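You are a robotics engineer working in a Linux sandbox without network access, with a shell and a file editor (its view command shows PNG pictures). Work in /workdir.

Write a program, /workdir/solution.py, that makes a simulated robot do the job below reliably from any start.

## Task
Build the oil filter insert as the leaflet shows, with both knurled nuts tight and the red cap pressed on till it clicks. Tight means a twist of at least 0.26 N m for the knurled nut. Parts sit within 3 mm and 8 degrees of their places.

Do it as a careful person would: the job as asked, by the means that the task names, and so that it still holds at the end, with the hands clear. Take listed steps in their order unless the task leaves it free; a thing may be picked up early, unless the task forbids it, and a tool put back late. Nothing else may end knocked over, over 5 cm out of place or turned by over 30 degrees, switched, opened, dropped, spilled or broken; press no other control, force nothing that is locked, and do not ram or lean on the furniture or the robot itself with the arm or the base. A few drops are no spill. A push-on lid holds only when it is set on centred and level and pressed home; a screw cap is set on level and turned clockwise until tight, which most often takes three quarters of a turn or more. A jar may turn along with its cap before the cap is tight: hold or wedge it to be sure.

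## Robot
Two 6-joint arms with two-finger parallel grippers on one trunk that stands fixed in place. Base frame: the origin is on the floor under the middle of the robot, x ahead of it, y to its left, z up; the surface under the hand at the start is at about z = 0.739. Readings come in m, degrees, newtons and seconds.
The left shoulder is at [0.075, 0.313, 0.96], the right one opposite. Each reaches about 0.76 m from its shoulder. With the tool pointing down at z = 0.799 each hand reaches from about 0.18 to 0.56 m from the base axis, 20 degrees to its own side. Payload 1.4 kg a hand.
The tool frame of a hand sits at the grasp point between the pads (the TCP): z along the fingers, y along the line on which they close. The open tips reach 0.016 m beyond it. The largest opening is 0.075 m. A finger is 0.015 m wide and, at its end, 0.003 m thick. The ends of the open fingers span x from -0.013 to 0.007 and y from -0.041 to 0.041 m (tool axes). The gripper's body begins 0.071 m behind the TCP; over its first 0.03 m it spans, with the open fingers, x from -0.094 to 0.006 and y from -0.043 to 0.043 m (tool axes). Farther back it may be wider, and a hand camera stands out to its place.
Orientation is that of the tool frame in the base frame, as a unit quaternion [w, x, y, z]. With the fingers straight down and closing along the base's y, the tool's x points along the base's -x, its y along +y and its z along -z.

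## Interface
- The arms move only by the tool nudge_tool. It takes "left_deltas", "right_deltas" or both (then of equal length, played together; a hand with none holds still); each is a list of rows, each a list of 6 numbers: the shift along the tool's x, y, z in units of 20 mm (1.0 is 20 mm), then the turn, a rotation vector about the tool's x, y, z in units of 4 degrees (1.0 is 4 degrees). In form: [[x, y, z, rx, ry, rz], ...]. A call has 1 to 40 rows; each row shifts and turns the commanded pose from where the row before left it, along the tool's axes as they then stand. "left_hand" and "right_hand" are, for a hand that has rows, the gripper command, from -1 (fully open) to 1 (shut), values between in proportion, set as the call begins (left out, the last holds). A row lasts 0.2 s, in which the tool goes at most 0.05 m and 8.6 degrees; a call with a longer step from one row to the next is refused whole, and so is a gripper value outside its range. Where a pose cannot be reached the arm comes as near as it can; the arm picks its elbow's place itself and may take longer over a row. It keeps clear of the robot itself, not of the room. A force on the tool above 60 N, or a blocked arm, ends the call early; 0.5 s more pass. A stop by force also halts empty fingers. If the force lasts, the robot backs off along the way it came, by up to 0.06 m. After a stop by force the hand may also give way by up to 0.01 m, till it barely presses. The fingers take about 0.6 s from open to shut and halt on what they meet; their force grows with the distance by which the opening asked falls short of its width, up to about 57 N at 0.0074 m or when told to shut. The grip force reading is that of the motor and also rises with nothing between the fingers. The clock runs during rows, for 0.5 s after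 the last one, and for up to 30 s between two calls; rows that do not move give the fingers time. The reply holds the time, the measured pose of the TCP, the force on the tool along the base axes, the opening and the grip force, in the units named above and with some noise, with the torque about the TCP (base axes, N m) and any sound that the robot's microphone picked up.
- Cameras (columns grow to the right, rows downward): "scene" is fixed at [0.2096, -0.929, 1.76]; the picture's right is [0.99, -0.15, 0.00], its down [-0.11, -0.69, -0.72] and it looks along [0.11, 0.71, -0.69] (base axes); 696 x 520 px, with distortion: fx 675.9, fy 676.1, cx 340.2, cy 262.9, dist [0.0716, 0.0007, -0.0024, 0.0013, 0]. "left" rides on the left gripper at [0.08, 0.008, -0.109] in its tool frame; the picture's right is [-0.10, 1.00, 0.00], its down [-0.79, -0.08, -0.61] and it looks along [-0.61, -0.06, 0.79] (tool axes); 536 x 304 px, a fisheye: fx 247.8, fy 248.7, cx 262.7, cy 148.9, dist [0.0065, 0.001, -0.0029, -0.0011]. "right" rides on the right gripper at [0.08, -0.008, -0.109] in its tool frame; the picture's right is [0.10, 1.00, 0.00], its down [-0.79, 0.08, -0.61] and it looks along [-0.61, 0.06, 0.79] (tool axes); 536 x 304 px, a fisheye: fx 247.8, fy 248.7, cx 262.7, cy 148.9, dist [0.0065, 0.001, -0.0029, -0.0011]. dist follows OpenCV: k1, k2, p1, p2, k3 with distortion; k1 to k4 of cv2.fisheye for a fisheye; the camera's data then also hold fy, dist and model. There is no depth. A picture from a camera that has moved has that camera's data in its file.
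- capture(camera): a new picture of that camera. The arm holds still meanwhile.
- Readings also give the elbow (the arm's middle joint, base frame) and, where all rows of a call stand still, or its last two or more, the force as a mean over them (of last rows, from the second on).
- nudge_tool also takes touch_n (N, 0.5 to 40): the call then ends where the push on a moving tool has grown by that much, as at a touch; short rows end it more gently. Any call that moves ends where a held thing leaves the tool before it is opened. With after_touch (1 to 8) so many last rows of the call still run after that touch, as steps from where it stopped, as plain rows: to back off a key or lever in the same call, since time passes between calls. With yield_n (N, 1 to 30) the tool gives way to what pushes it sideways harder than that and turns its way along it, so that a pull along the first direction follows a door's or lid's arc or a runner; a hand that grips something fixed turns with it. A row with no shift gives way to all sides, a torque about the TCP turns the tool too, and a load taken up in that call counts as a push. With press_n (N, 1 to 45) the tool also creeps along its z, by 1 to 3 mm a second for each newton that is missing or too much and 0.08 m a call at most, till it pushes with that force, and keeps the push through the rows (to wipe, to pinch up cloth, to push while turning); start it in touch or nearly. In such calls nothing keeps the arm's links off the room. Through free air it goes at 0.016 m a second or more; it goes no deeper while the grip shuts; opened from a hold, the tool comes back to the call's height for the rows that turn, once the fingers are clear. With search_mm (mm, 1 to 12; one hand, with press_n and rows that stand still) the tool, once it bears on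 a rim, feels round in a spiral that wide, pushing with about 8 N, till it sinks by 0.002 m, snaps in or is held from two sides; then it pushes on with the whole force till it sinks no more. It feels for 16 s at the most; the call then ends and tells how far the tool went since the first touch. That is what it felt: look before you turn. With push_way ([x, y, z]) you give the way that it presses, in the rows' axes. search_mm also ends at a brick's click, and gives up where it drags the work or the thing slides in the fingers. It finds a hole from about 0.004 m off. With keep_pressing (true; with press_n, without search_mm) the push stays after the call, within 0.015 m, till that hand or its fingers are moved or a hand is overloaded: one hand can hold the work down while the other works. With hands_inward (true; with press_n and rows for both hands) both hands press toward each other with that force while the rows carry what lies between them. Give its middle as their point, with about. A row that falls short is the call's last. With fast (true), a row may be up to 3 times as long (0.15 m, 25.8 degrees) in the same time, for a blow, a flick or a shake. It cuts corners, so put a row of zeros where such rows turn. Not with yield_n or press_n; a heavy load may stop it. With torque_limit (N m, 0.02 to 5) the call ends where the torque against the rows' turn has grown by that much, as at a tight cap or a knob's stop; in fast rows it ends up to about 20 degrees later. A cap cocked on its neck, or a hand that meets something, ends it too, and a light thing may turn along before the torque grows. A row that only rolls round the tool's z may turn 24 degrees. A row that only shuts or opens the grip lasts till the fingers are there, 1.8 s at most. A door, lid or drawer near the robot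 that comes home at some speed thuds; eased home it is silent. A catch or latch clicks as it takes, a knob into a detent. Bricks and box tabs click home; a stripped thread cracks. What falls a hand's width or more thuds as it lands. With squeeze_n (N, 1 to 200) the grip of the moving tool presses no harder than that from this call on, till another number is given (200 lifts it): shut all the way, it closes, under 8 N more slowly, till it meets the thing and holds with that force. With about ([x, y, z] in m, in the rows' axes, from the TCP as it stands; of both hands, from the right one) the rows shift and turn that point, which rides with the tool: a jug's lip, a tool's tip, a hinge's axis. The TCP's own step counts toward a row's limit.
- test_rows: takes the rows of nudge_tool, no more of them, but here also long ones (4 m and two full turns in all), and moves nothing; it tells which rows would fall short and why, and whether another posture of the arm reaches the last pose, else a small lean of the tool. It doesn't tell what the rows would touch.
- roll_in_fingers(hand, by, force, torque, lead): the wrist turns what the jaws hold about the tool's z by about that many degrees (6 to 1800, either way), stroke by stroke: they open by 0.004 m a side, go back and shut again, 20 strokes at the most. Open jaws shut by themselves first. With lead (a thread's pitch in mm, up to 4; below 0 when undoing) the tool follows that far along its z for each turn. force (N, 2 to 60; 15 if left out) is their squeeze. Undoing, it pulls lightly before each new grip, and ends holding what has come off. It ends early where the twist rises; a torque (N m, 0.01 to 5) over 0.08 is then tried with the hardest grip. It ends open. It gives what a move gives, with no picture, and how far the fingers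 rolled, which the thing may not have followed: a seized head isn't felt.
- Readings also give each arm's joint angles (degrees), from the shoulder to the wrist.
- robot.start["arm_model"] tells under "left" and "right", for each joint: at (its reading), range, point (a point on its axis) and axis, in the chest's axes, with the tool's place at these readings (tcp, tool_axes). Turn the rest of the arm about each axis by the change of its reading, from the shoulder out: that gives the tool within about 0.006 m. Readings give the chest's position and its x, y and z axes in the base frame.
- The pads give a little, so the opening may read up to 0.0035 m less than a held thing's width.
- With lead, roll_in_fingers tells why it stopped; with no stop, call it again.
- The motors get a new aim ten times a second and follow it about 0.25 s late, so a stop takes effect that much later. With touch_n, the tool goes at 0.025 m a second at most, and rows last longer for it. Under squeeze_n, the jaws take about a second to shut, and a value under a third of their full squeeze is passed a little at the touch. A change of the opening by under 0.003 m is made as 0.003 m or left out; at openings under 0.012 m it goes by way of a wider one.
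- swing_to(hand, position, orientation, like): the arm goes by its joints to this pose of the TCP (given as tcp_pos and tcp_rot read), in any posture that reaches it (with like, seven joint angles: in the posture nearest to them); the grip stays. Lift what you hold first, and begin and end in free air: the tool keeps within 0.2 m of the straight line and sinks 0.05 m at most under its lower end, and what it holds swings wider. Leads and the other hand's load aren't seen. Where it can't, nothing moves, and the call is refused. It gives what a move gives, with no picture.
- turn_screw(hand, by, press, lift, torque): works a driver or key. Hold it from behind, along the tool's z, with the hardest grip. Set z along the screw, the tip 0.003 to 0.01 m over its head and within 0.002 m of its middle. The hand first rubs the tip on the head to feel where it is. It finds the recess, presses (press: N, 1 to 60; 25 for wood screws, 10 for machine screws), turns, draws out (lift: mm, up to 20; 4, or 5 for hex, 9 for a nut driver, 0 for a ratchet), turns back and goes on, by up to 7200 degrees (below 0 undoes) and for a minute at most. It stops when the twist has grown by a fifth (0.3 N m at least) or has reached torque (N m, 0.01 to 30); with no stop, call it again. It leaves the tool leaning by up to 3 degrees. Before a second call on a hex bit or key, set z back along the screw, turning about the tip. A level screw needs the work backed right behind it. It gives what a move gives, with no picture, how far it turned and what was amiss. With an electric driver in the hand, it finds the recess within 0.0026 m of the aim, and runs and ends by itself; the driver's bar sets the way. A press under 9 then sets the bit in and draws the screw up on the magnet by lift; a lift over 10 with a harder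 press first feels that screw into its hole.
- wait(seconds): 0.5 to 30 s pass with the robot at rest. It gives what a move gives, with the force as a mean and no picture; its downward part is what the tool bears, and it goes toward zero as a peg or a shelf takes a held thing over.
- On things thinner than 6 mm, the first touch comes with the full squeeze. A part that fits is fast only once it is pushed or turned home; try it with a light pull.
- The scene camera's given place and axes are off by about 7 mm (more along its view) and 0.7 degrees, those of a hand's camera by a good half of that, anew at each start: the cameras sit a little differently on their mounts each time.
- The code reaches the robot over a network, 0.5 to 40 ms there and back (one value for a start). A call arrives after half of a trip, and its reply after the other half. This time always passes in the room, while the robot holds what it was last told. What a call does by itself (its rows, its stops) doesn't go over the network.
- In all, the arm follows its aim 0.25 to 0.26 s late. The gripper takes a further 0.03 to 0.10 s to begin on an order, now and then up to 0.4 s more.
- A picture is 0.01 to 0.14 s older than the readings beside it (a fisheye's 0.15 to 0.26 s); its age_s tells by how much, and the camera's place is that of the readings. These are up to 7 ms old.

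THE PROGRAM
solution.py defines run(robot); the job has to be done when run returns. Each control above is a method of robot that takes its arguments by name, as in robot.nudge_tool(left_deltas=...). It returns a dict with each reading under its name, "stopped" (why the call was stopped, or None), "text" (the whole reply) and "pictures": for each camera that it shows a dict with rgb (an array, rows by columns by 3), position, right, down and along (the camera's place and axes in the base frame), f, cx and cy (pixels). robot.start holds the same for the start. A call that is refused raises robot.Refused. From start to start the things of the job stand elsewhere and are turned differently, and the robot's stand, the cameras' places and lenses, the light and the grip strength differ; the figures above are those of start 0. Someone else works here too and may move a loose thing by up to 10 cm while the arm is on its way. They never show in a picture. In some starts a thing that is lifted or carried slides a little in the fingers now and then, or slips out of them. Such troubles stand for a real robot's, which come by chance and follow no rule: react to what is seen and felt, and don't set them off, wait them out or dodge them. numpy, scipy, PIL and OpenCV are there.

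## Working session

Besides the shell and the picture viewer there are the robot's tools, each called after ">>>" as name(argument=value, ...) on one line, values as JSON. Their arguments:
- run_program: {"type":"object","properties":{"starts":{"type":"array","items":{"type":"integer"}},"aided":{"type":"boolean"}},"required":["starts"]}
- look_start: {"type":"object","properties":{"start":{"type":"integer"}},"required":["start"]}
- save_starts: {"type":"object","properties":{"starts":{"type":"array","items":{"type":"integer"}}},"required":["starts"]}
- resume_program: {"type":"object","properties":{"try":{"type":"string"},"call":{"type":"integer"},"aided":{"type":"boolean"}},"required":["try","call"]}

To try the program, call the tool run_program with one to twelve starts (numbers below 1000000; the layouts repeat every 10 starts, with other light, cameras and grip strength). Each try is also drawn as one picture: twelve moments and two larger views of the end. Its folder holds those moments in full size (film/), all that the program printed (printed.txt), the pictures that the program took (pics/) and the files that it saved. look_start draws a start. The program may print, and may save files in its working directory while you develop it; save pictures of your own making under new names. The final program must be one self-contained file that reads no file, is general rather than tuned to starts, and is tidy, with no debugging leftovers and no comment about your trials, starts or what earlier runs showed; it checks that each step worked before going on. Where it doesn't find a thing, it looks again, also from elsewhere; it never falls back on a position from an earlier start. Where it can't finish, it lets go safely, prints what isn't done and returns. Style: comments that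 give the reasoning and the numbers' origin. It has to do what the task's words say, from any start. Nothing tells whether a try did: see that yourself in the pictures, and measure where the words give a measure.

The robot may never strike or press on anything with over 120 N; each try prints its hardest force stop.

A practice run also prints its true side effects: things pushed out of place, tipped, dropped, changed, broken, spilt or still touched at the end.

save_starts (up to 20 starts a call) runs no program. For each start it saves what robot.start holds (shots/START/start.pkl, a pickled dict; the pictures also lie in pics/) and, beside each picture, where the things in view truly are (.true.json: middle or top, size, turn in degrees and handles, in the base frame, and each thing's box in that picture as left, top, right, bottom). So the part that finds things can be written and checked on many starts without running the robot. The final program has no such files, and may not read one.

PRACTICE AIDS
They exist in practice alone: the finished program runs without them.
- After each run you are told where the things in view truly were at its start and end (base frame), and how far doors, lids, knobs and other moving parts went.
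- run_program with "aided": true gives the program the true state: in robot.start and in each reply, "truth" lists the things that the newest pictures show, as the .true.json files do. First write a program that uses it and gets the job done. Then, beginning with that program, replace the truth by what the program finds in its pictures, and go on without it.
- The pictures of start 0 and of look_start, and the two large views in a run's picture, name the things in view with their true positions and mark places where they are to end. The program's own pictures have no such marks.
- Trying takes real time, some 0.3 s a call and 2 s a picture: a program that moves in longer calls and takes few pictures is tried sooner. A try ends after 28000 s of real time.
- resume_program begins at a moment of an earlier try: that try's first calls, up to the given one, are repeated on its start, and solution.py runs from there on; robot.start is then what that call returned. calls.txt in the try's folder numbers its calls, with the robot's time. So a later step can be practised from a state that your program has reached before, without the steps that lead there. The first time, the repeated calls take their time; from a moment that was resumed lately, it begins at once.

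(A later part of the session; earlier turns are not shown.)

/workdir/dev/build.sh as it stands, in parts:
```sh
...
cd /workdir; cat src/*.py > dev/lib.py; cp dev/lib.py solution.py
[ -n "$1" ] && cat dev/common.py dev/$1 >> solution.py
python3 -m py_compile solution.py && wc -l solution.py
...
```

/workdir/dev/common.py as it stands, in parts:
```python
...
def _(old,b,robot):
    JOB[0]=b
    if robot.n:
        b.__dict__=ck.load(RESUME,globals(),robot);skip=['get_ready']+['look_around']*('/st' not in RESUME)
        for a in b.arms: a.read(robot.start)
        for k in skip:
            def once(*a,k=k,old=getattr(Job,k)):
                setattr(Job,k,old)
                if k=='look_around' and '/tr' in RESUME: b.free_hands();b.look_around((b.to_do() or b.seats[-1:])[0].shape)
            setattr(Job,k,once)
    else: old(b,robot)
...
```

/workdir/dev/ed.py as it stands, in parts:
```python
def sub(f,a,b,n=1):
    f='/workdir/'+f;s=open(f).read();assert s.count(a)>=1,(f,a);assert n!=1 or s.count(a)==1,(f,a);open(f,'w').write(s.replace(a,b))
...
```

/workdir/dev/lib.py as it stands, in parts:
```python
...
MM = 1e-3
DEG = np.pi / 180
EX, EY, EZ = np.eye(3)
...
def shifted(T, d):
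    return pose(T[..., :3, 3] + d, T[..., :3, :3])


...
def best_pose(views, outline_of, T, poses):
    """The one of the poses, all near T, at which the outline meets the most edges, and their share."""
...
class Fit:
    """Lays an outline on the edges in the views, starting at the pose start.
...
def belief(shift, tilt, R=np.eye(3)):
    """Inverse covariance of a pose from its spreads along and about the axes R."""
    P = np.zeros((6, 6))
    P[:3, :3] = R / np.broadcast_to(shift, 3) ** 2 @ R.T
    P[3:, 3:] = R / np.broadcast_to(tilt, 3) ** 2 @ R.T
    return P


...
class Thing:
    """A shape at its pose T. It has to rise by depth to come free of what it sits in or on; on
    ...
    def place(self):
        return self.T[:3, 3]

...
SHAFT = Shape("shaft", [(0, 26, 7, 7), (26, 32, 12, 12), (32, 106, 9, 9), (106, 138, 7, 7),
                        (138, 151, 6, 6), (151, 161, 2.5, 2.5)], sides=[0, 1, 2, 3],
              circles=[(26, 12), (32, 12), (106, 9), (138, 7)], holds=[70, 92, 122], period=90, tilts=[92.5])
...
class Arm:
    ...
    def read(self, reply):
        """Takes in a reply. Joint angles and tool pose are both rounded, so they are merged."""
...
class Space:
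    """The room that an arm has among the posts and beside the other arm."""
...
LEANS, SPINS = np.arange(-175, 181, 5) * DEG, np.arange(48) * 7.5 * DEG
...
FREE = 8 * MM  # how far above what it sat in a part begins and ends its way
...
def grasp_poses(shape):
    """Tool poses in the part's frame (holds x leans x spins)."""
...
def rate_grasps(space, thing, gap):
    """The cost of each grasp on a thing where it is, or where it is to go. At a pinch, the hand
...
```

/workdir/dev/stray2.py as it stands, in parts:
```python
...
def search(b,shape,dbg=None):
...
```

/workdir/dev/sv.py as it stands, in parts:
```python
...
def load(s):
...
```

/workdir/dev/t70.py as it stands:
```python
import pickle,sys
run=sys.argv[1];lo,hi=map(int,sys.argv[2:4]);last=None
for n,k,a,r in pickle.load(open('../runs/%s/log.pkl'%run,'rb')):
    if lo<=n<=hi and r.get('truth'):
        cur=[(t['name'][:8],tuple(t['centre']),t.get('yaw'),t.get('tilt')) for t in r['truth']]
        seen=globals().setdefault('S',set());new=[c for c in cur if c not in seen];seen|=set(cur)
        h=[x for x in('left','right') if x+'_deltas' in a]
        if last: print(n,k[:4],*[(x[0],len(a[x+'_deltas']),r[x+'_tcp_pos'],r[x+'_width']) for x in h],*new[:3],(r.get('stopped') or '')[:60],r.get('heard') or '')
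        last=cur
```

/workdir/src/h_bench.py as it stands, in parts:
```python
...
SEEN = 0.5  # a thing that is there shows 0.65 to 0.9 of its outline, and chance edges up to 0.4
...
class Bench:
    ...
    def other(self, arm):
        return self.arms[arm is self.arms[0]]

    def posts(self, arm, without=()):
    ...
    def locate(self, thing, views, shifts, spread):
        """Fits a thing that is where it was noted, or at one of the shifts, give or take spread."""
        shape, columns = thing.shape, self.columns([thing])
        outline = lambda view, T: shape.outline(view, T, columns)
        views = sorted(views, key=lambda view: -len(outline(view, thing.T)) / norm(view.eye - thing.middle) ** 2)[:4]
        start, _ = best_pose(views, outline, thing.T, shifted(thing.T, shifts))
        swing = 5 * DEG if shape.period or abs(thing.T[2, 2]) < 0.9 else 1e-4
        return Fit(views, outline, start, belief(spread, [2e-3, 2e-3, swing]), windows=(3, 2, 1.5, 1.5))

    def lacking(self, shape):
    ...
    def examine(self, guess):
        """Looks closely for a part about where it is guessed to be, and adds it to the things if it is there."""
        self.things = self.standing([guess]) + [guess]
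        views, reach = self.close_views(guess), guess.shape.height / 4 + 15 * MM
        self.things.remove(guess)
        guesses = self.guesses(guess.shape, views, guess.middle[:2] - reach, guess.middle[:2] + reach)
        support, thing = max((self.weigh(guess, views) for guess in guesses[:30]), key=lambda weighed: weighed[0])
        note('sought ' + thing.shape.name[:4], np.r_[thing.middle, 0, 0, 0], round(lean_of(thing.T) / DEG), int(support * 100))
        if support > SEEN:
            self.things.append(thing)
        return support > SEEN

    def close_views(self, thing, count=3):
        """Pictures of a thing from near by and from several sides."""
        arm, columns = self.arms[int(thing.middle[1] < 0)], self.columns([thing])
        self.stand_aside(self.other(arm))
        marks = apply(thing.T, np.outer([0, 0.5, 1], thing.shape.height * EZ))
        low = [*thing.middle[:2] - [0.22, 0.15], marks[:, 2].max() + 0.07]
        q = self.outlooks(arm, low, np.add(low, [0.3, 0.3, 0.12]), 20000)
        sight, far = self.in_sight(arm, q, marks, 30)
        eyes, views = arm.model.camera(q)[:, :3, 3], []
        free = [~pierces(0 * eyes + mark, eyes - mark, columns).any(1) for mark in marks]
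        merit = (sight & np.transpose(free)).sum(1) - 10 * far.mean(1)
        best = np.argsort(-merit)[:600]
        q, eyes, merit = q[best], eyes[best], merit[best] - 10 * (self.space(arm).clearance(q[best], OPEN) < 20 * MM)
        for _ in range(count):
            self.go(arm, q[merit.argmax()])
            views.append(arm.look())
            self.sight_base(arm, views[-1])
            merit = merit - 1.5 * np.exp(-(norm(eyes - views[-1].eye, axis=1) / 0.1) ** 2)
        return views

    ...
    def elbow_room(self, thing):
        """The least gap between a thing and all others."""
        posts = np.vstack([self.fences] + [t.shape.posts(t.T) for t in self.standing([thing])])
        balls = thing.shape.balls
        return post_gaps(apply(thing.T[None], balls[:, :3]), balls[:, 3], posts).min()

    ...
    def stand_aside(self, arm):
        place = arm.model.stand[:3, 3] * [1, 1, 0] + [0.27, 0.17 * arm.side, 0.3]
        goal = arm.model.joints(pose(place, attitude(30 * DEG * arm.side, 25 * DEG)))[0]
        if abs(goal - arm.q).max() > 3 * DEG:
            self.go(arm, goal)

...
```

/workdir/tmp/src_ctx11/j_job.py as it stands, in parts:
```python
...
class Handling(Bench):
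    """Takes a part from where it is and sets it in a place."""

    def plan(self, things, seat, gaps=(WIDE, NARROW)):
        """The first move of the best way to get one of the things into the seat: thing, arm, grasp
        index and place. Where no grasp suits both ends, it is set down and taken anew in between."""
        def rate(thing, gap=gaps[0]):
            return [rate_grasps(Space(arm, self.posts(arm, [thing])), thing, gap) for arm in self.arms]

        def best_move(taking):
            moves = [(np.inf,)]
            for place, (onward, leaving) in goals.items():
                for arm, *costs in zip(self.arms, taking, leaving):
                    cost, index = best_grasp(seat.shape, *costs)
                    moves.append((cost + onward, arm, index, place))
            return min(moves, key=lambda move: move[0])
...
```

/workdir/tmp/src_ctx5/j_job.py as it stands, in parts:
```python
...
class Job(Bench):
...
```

>>> resume_program(try="049_start46", call=109, aided=true)

```text
start 46: the program ran to its end; ended at 999 s after 348 calls; force stops 0; side effects: cf shaft is still touched; picture: runs/055_start46/film.png
truly, at the start (base frame, m): filter candle middle [0.467, 0.229, 0.809], turned -103.0 degrees; filter candle middle [0.521, 0.216, 0.809], turned -103.0 degrees; filter candle middle [0.454, 0.174, 0.809], turned -103.0 degrees; filter candle middle [0.509, 0.162, 0.809], turned -103.0 degrees; filter candle middle [0.424, -0.158, 0.809], turned -87.0 degrees; filter candle middle [0.48, -0.155, 0.809], turned -87.0 degrees; filter candle middle [0.427, -0.214, 0.809], turned -87.0 degrees; filter candle middle [0.482, -0.211, 0.809], turned -87.0 degrees; distance tube middle [0.567, 0.418, 0.82], turned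 -94.0 degrees; distance tube middle [0.559, 0.302, 0.82], turned -94.0 degrees; bronze bush middle [0.383, 0.063, 0.752], turned -48.0 degrees; drive shaft middle [0.563, 0.36, 0.824], turned -94.0 degrees; top plate middle [0.616, -0.35, 0.748], turned 3.0 degrees; gear wheel middle [0.385, -0.041, 0.744], turned -11.0 degrees; retaining cap middle [0.467, 0.347, 0.745], turned -15.0 degrees; knurled nut middle [0.456, 0.099, 0.745], turned 171.0 degrees
truly, at the end (base frame, m): filter candle middle [0.468, 0.236, 0.809], turned -132.0 degrees; filter candle middle [0.521, 0.221, 0.809], turned -105.0 degrees; filter candle middle [0.452, 0.18, 0.809], turned -90.0 degrees; filter candle middle [0.508, 0.167, 0.809], turned -117.0 degrees; filter candle middle [0.424, -0.158, 0.809], turned -87.0 degrees; filter candle middle [0.48, -0.155, 0.809], turned -87.0 degrees; filter candle middle [0.427, -0.214, 0.809], turned -87.0 degrees; filter candle middle [0.482, -0.211, 0.809], turned -87.0 degrees; distance tube middle [0.566, 0.418, 0.82], turned -94.0 degrees; distance tube middle [0.559, 0.302, 0.82], turned -94.0 degrees; bronze bush middle [0.571, -0.013, 0.775], turned -173.0 degrees; drive shaft middle [0.456, 0.21, 0.777], turned -147.0 degrees; top plate middle [0.616, -0.35, 0.748], turned 3.0 degrees; gear wheel middle [0.385, -0.041, 0.744], turned -11.0 degrees; retaining cap middle [0.467, 0.347, 0.745], turned -15.0 degrees; knurled nut middle [0.456, 0.099, 0.745], turned 171.0 degrees
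Looking again, since the bush slipped out of the fingers.
Found a stray bush.
Looking again, since the shaft slipped out of the fingers.
Found a stray shaft.
Looking again, since something keeps the hand from the shaft.
Found a stray shaft.
Looking again, since the left arm finds no clear way.
Found a stray shaft.
GIVEUP shaft the left arm finds no clear way
```

```bash
cd /workdir; cat > dev/lg.py <<'E'
import sys,re
for r in sys.argv[1:]:
    print('==',r)
    for l in open('/workdir/runs/%s/log.txt'%r):
        if re.match(r'\d+ stock',l) or ' stock ' in l:
            l=re.sub(r' (seat|slot|found) .{3,4} \S+ \d+','',l);l=re.sub(r' leaflet( \S+){4}','',l)
            if l.strip().endswith('[]') and len(l)<30: continue
        elif not re.search('TROUBLE|DROP|sought|STOPOVER|GIVEUP|caught',l) and not keep: continue
        keep='sought' in l and 'askew' not in l
        print(re.sub(r' askew \S+','',l.strip())[:330])
E
sed -i '1a keep=False' dev/lg.py; python3 dev/lg.py 055_start46; cat dev/show.py
```

```text
== 055_start46
109 bush l 35/23  seen -0.8,1.2,1.0 75 at 0.2,0.1,-0.3 grip 0.1,-0.3,-0.0 82 B DROP 122 [-189.   68.   13.] TROUBLE 124 the bush slipped out of the fingers
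173 stock 16 lacking ['bush']
sought bush -215.2,82.2,17.8 89 69183 bush r 55/23  seen -0.1,-0.1,0.3 78 at 0.1,0.2,-0.3 grip -0.5,0.6,0.0 77  grip 0.3,0.0,-0.9 68 B hover -0.7,1.0,20.7 end 0.7,-0.1,0.0 seen -0.4,-0.0,-0.5 84
210 shaft l 45/70  seen 1.3,-0.4,-0.8 72 at 1.6,-0.0,0.5 grip 1.4,-0.4,-2.2 79  grip -0.1,-0.0,0.1 82  DROP 226 [-44.  83. 162.] TROUBLE 228 the shaft slipped out of the fingers
277 stock 16 lacking ['shaft']
sought shaf -123.1,219.7,33.7 92 66287 shaft l 60/122  seen 6.6,4.1,-0.2 55 at -2.7,3.3,3.3 TROUBLE 294 something keeps the hand from the shaft
344 stock 16 lacking ['shaft']
sought shaf -123.2,219.9,33.9 92 69354 shaft l 60/122  seen 0.5,-0.9,0.0 65 at 1.4,0.2,1.0 grip -0.8,-2.2,-1.0 74  TROUBLE 365 the left arm finds no clear way
grip -0.1,-0.2,0.4 78  hover -0.3,0.2,2.4 end 0.7,-0.5,0.7 sought shaf -121.9,218.7,34.2 92 67436 stock 16 lacking ['shaft']
sought shaf -121.3,218.7,33.8 92 72446 shaft l 60/122  seen -0.5,-1.4,-0.1 66 at -1.5,-0.5,0.0 grip 0.4,-1.2,-1.5 78  GIVEUP 457 the left arm finds no clear way
"""show.py run n1 n2 ... : shots with overlays"""
from sv import *
import sys
d=ck.load('../runs/%s/shots.pkl'%sys.argv[1],vars(lib));ims=[];L=[]
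print([s['n'] for s in d['shots']])
for s in d['shots']:
    if str(s['n']) in sys.argv[2:]:
        v=s['view'];v.T=s['T0'];TH=s['things']
        out=[sh.outline(v,T,np.vstack([a.columns(shifted(b,-2*MM*EZ),MM) for a,b in TH if b is not T and not (sh is BASE and a is BASE_FOOT)])) for sh,T in TH]
        im=cv2.resize(((v.picture['rgb'][...,::-1]/255.)**.7*255).astype(np.uint8),None,fx=1.8,fy=1.8,interpolation=cv2.INTER_CUBIC)
        for u in (v.pixels(np.vstack(out)[:,:3])+.5)*1.8-.5: cv2.circle(im,tuple((u*8).round().astype(int).tolist()),5,(0,255,0),-1,cv2.LINE_AA,3)
        ims.append(im);L.append(s['n'])
        if os.environ.get('TR'): print(s['n'],[(t['name'],t['centre'],t.get('yaw'),{k:x for k,x in t.items() if k not in('name','centre','yaw','box','size')}) for t in s['truth'] or [] if any(k in t['name'] for k in os.environ['TR'].split(','))])
if ims: mont(ims,'../tmp/m.png',2,labels=L)
```

```bash
cd /workdir/dev && python3 show.py 055_start46 291 358 365 287 | cut -c1-600; python3 t70.py 055_start46 286 296 | cut -c1-300
```

```text
[113, 121, 127, 130, 133, 136, 139, 142, 145, 148, 152, 155, 158, 161, 164, 167, 170, 173, 177, 180, 183, 187, 195, 198, 210, 214, 222, 225, 231, 234, 237, 240, 243, 246, 249, 252, 256, 259, 262, 265, 268, 271, 274, 277, 281, 284, 287, 291, 298, 301, 304, 307, 310, 313, 316, 319, 323, 326, 329, 332, 335, 338, 341, 344, 348, 351, 354, 357, 365, 368, 381, 384, 387, 390, 393, 396, 399, 402, 405, 408, 411, 415, 418, 421, 424, 427, 430, 433, 436, 440, 443, 446, 449, 457]
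287 capt  
288 nudg ('l', 32, [0.4082, 0.2786, 0.8063], 0.0) ('filter c', (0.454, 0.176, 0.809), -94.0, 0)  
289 nudg ('l', 3, [0.4076, 0.2782, 0.8049], 0.025)  
290 wait  
291 capt  
292 nudg ('l', 8, [0.4271, 0.2599, 0.7851], 0.025)  
293 nudg ('l', 5, [0.4317, 0.2555, 0.7806], 0.025) ('drive sh', (0.455, 0.211, 0.771), -149.0, 92)  
294 nudg ('l', 4, [0.4325, 0.2551, 0.7808], 0.025)  
295 nudg ('l', 10, [0.4106, 0.2863, 0.8105], 0.025)  
296 nudg ('l', 30, [0.4376, 0.2601, 0.9713], 0.025)  
```

View /workdir/tmp/m.png

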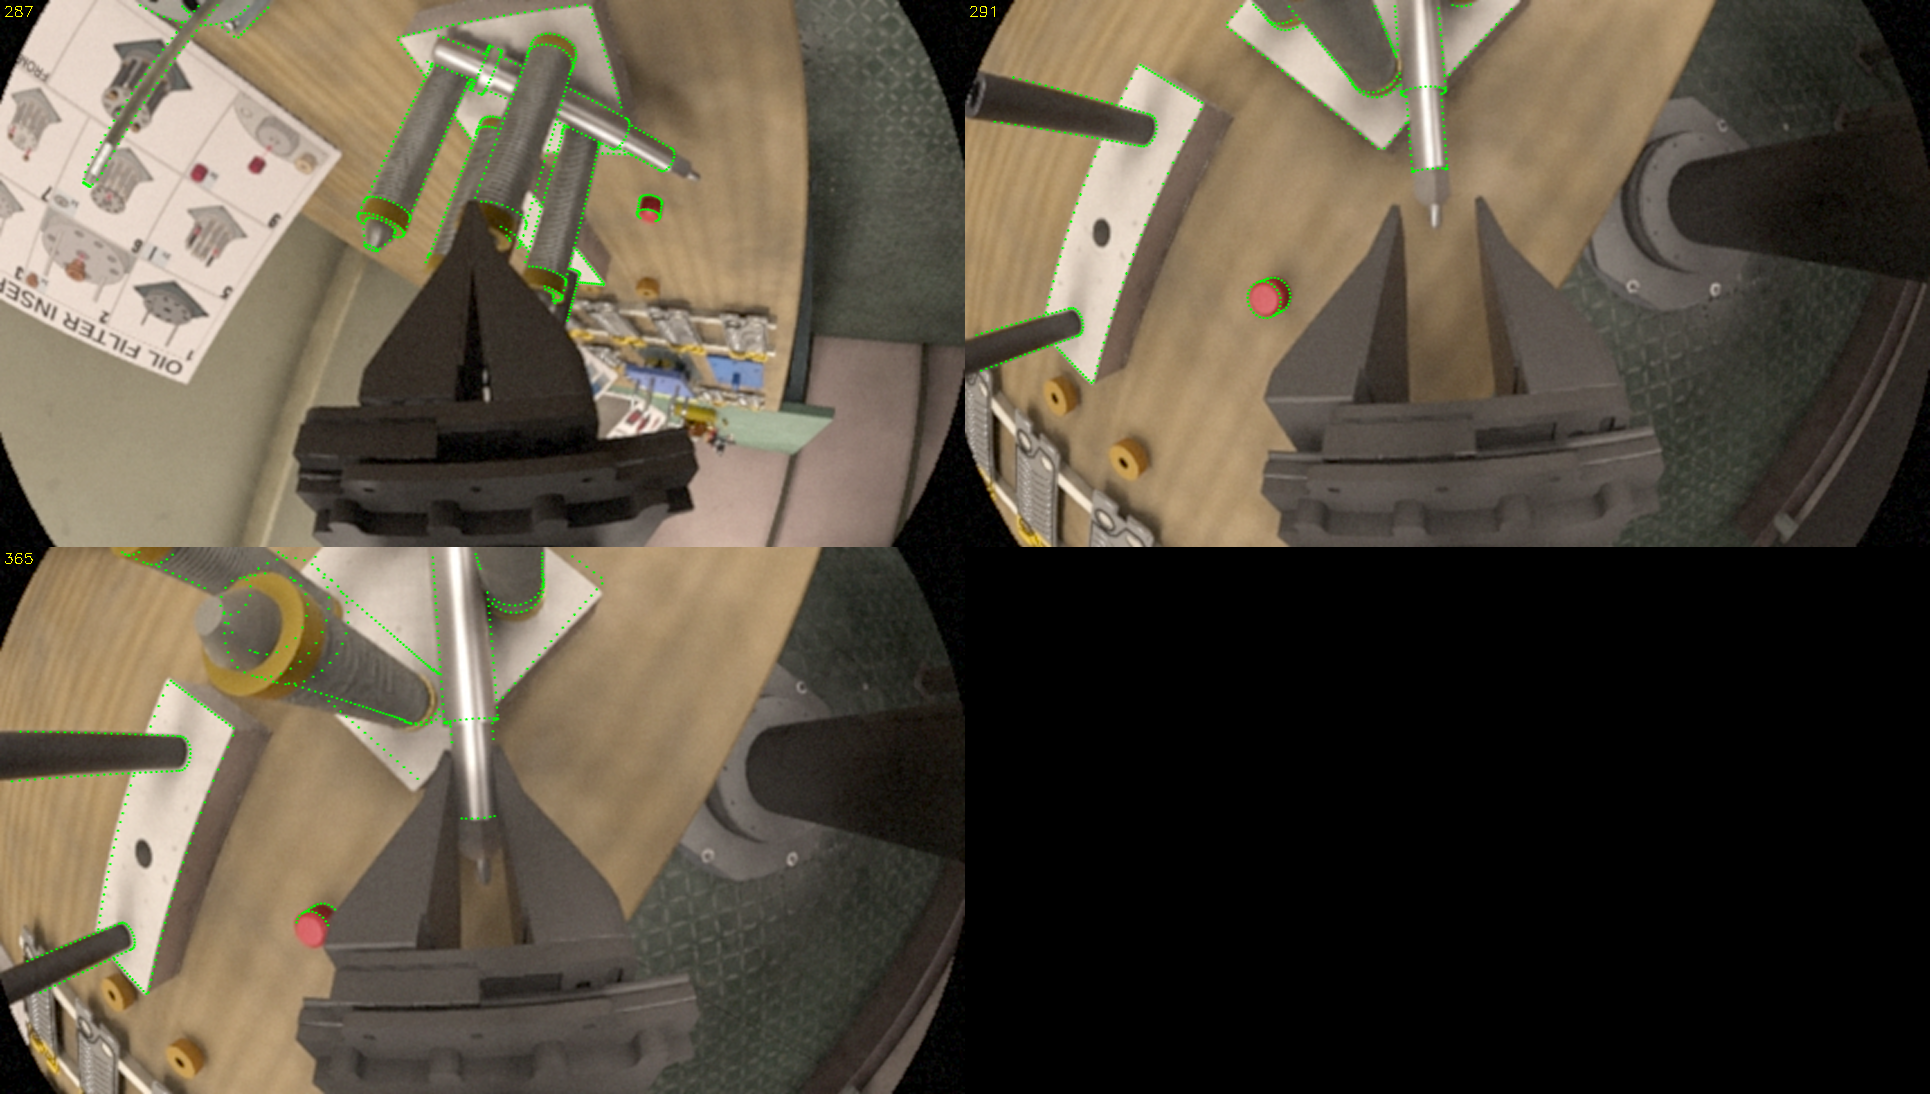

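```bash
cd /workdir/dev && python3 - <<'E'
from ed import *
sub('src/h_bench.py','''        start, _ = best_pose(views, outline, thing.T, shifted(thing.T, shifts))
        swing = 5 * DEG if shape.period or abs(thing.T[2, 2]) < 0.9 else 1e-4
        return Fit(views, outline, start, belief(spread, [2e-3, 2e-3, swing]), windows=(3, 2, 1.5, 1.5))
''','''        starts = best_pose(views, outline, thing.T, shifted(thing.T, shifts))[0], thing.T
        prior = belief(spread, [2e-3, 2e-3, 5 * DEG if shape.period or abs(thing.T[2, 2]) < 0.9 else 1e-4])
        there, here = (Fit(views, outline, start, prior, windows=(3, 2, 1.5, 1.5)) for start in starts)
        return here if here.support > there.support + 0.03 else there
''')
sub('src/h_bench.py','''        if support > SEEN:
            self.things.append(thing)
        return support > SEEN
''','''        if support > SEEN:
            self.things.append(Thing(thing.shape, thing.T, self.depth_of(thing)))
        return support > SEEN

    def depth_of(self, thing):
        """How far a thing has to rise to be clear of those among which it has fallen."""
        rises = np.arange(0, 0.16, 0.01)
        return rises[np.argmax([self.elbow_room(Thing(thing.shape, shifted(thing.T, (rise + FREE) * EZ))) > 5 * MM
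                                for rise in rises])]
''')
sub('src/j_job.py','''    """Takes a part from where it is and sets it in a place."""

''','''    """Takes a part from where it is and sets it in a place."""

    def __init__(self, robot):
        super().__init__(robot)
        self.tried = []  # the tool's pose at each grasp so far; where a second is needed, another is better

''')
sub('src/j_job.py','''            return [rate_grasps(Space(arm, self.posts(arm, [thing])), thing, gap) for arm in self.arms]
''','''            tools = thing.T @ grasp_poses(thing.shape)
            stale = sum(0.5 * np.exp(-((tools - T) ** 2 @ [4, 4, 4, 3000]).sum(-1)) for T in self.tried)
            return [stale + rate_grasps(Space(arm, self.posts(arm, [thing])), thing, gap) for arm in self.arms]
''')
sub('src/j_job.py','''        self.stand_aside(self.other(arm))
        room = self.space''','''        self.tried.append(thing.T @ grasp)
        self.stand_aside(self.other(arm))
        room = self.space''')
sub('dev/common.py',"for a in b.arms: a.read(robot.start)","b.__dict__.setdefault('tried',[])\n        for a in b.arms: a.read(robot.start)")
E
cd .. && dev/build.sh main_i.py && cd dev && cat sv.py | head -30; cat fake.py | head -20; cat > t78.py <<'E'
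from sv import *
import time
b=Job.__new__(Job);b.__dict__=ck.load('../runs/055_start46/ck354.pkl',vars(lib));b.tried=[]
t=[t for t in b.things if t.shape is SHAFT][0];b.things.remove(t);t.depth=b.depth_of(t);b.things.append(t);print(t.depth)
for k in range(3):
    t0=time.time();th,arm,i,pl=b.plan([t],b.seats[1]);print(arm.name,i[0],LEANS[i[1]]/DEG,SPINS[i[2]]/DEG,pl is b.seats[1],time.time()-t0);b.tried.append(t.T@grasp_poses(SHAFT)[i])
E
python3 t78.py
```

```text
2202 solution.py
ATTR? fit any 1674
import os;os.environ['OMP_NUM_THREADS']='1'
import lib,time,pickle
from lib import *
from mont import mont
np.set_printoptions(precision=2,suppress=True,linewidth=200)
SC=np.r_[[1e3]*3,[1/DEG]*3]
def load(s):
    d=pickle.load(open(f'/workdir/runs/009_start{s}/survey.pkl','rb'))
    V=[View(*v) for v in d['views']];M=[]
    for m in d['models']:
        a=ArmModel.__new__(ArmModel);a.__dict__=m;M.append(a)
    F=[np.array([.06,.3,.96]),np.array([.06,-.3,.96])];a,b=M[0].stand[:3,3],M[1].stand[:3,3]
    yaw=np.arctan2(*(a-b)[[1,0]])-np.pi/2;W=upright((a+b)/2,yaw)@pose(-(F[0]+F[1])/2)
    if os.path.exists('/workdir/tmp/W.pkl'): W=pickle.load(open('/workdir/tmp/W.pkl','rb'))[s];yaw=yaw_of(W)
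    tr=[(t['name'],point(W,t['centre']),t.get('yaw',0)*DEG+yaw) for t in d['truth']]
    return V,M,W,tr,d
def draw(v,outline,s=3,box=None,col=(0,255,0),gam=1):
    uv=v.pixels(outline[:,:3]);c=uv.mean(0) if len(uv) else v.size/2
    w,h=box if box else (int(np.ptp(uv[:,0]))+24,int(np.ptp(uv[:,1]))+24)
    A=np.array([[s,0,(w/2-c[0])*s],[0,s,(h/2-c[1])*s]])
    im=cv2.warpAffine(((v.picture['rgb'][...,::-1]/255.)**gam*255).astype(np.uint8),A,(int(w*s),int(h*s)),flags=cv2.INTER_CUBIC)
    for u in uv@A[:,:2].T+A[:,2]: cv2.circle(im,tuple((u*8).round().astype(int).tolist()),6,col,-1,cv2.LINE_AA,3)
    return im
def side(v,c,w,lo,hi,s=4,axis=EZ,gam=.7,marks=True):
    """picture laid on the upright plane through c facing the camera; s px per mm"""
    x=unit(np.cross(c-v.eye,axis));us=np.arange(-w,w,1/s)*MM;zs=np.arange(hi,lo,-1/s)*MM
    P=c+us[None,:,None]*x+zs[:,None,None]*axis
    im=cv2.remap(((v.picture['rgb'][...,::-1]/255.)**gam*255).astype(np.uint8),v.pixels(P).astype(np.float32),None,cv2.INTER_CUBIC)
    for z in range(int(np.ceil(lo/10))*10,int(hi),10):
        y=int((hi-z)*s);cv2.line(im,(0,y),(8,y),(0,255,255));cv2.putText(im,str(z),(9,y+4),0,.35,(0,255,255))
"""kinematic stand-in for the robot: no pictures of use, only for crash testing planners"""
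0.1
left 2 59.99999999999999 352.5 True 0.21575665473937988
left 2 59.99999999999999 330.0 True 0.2167048454284668
left 2 59.99999999999999 0.0 True 0.22014522552490234
```

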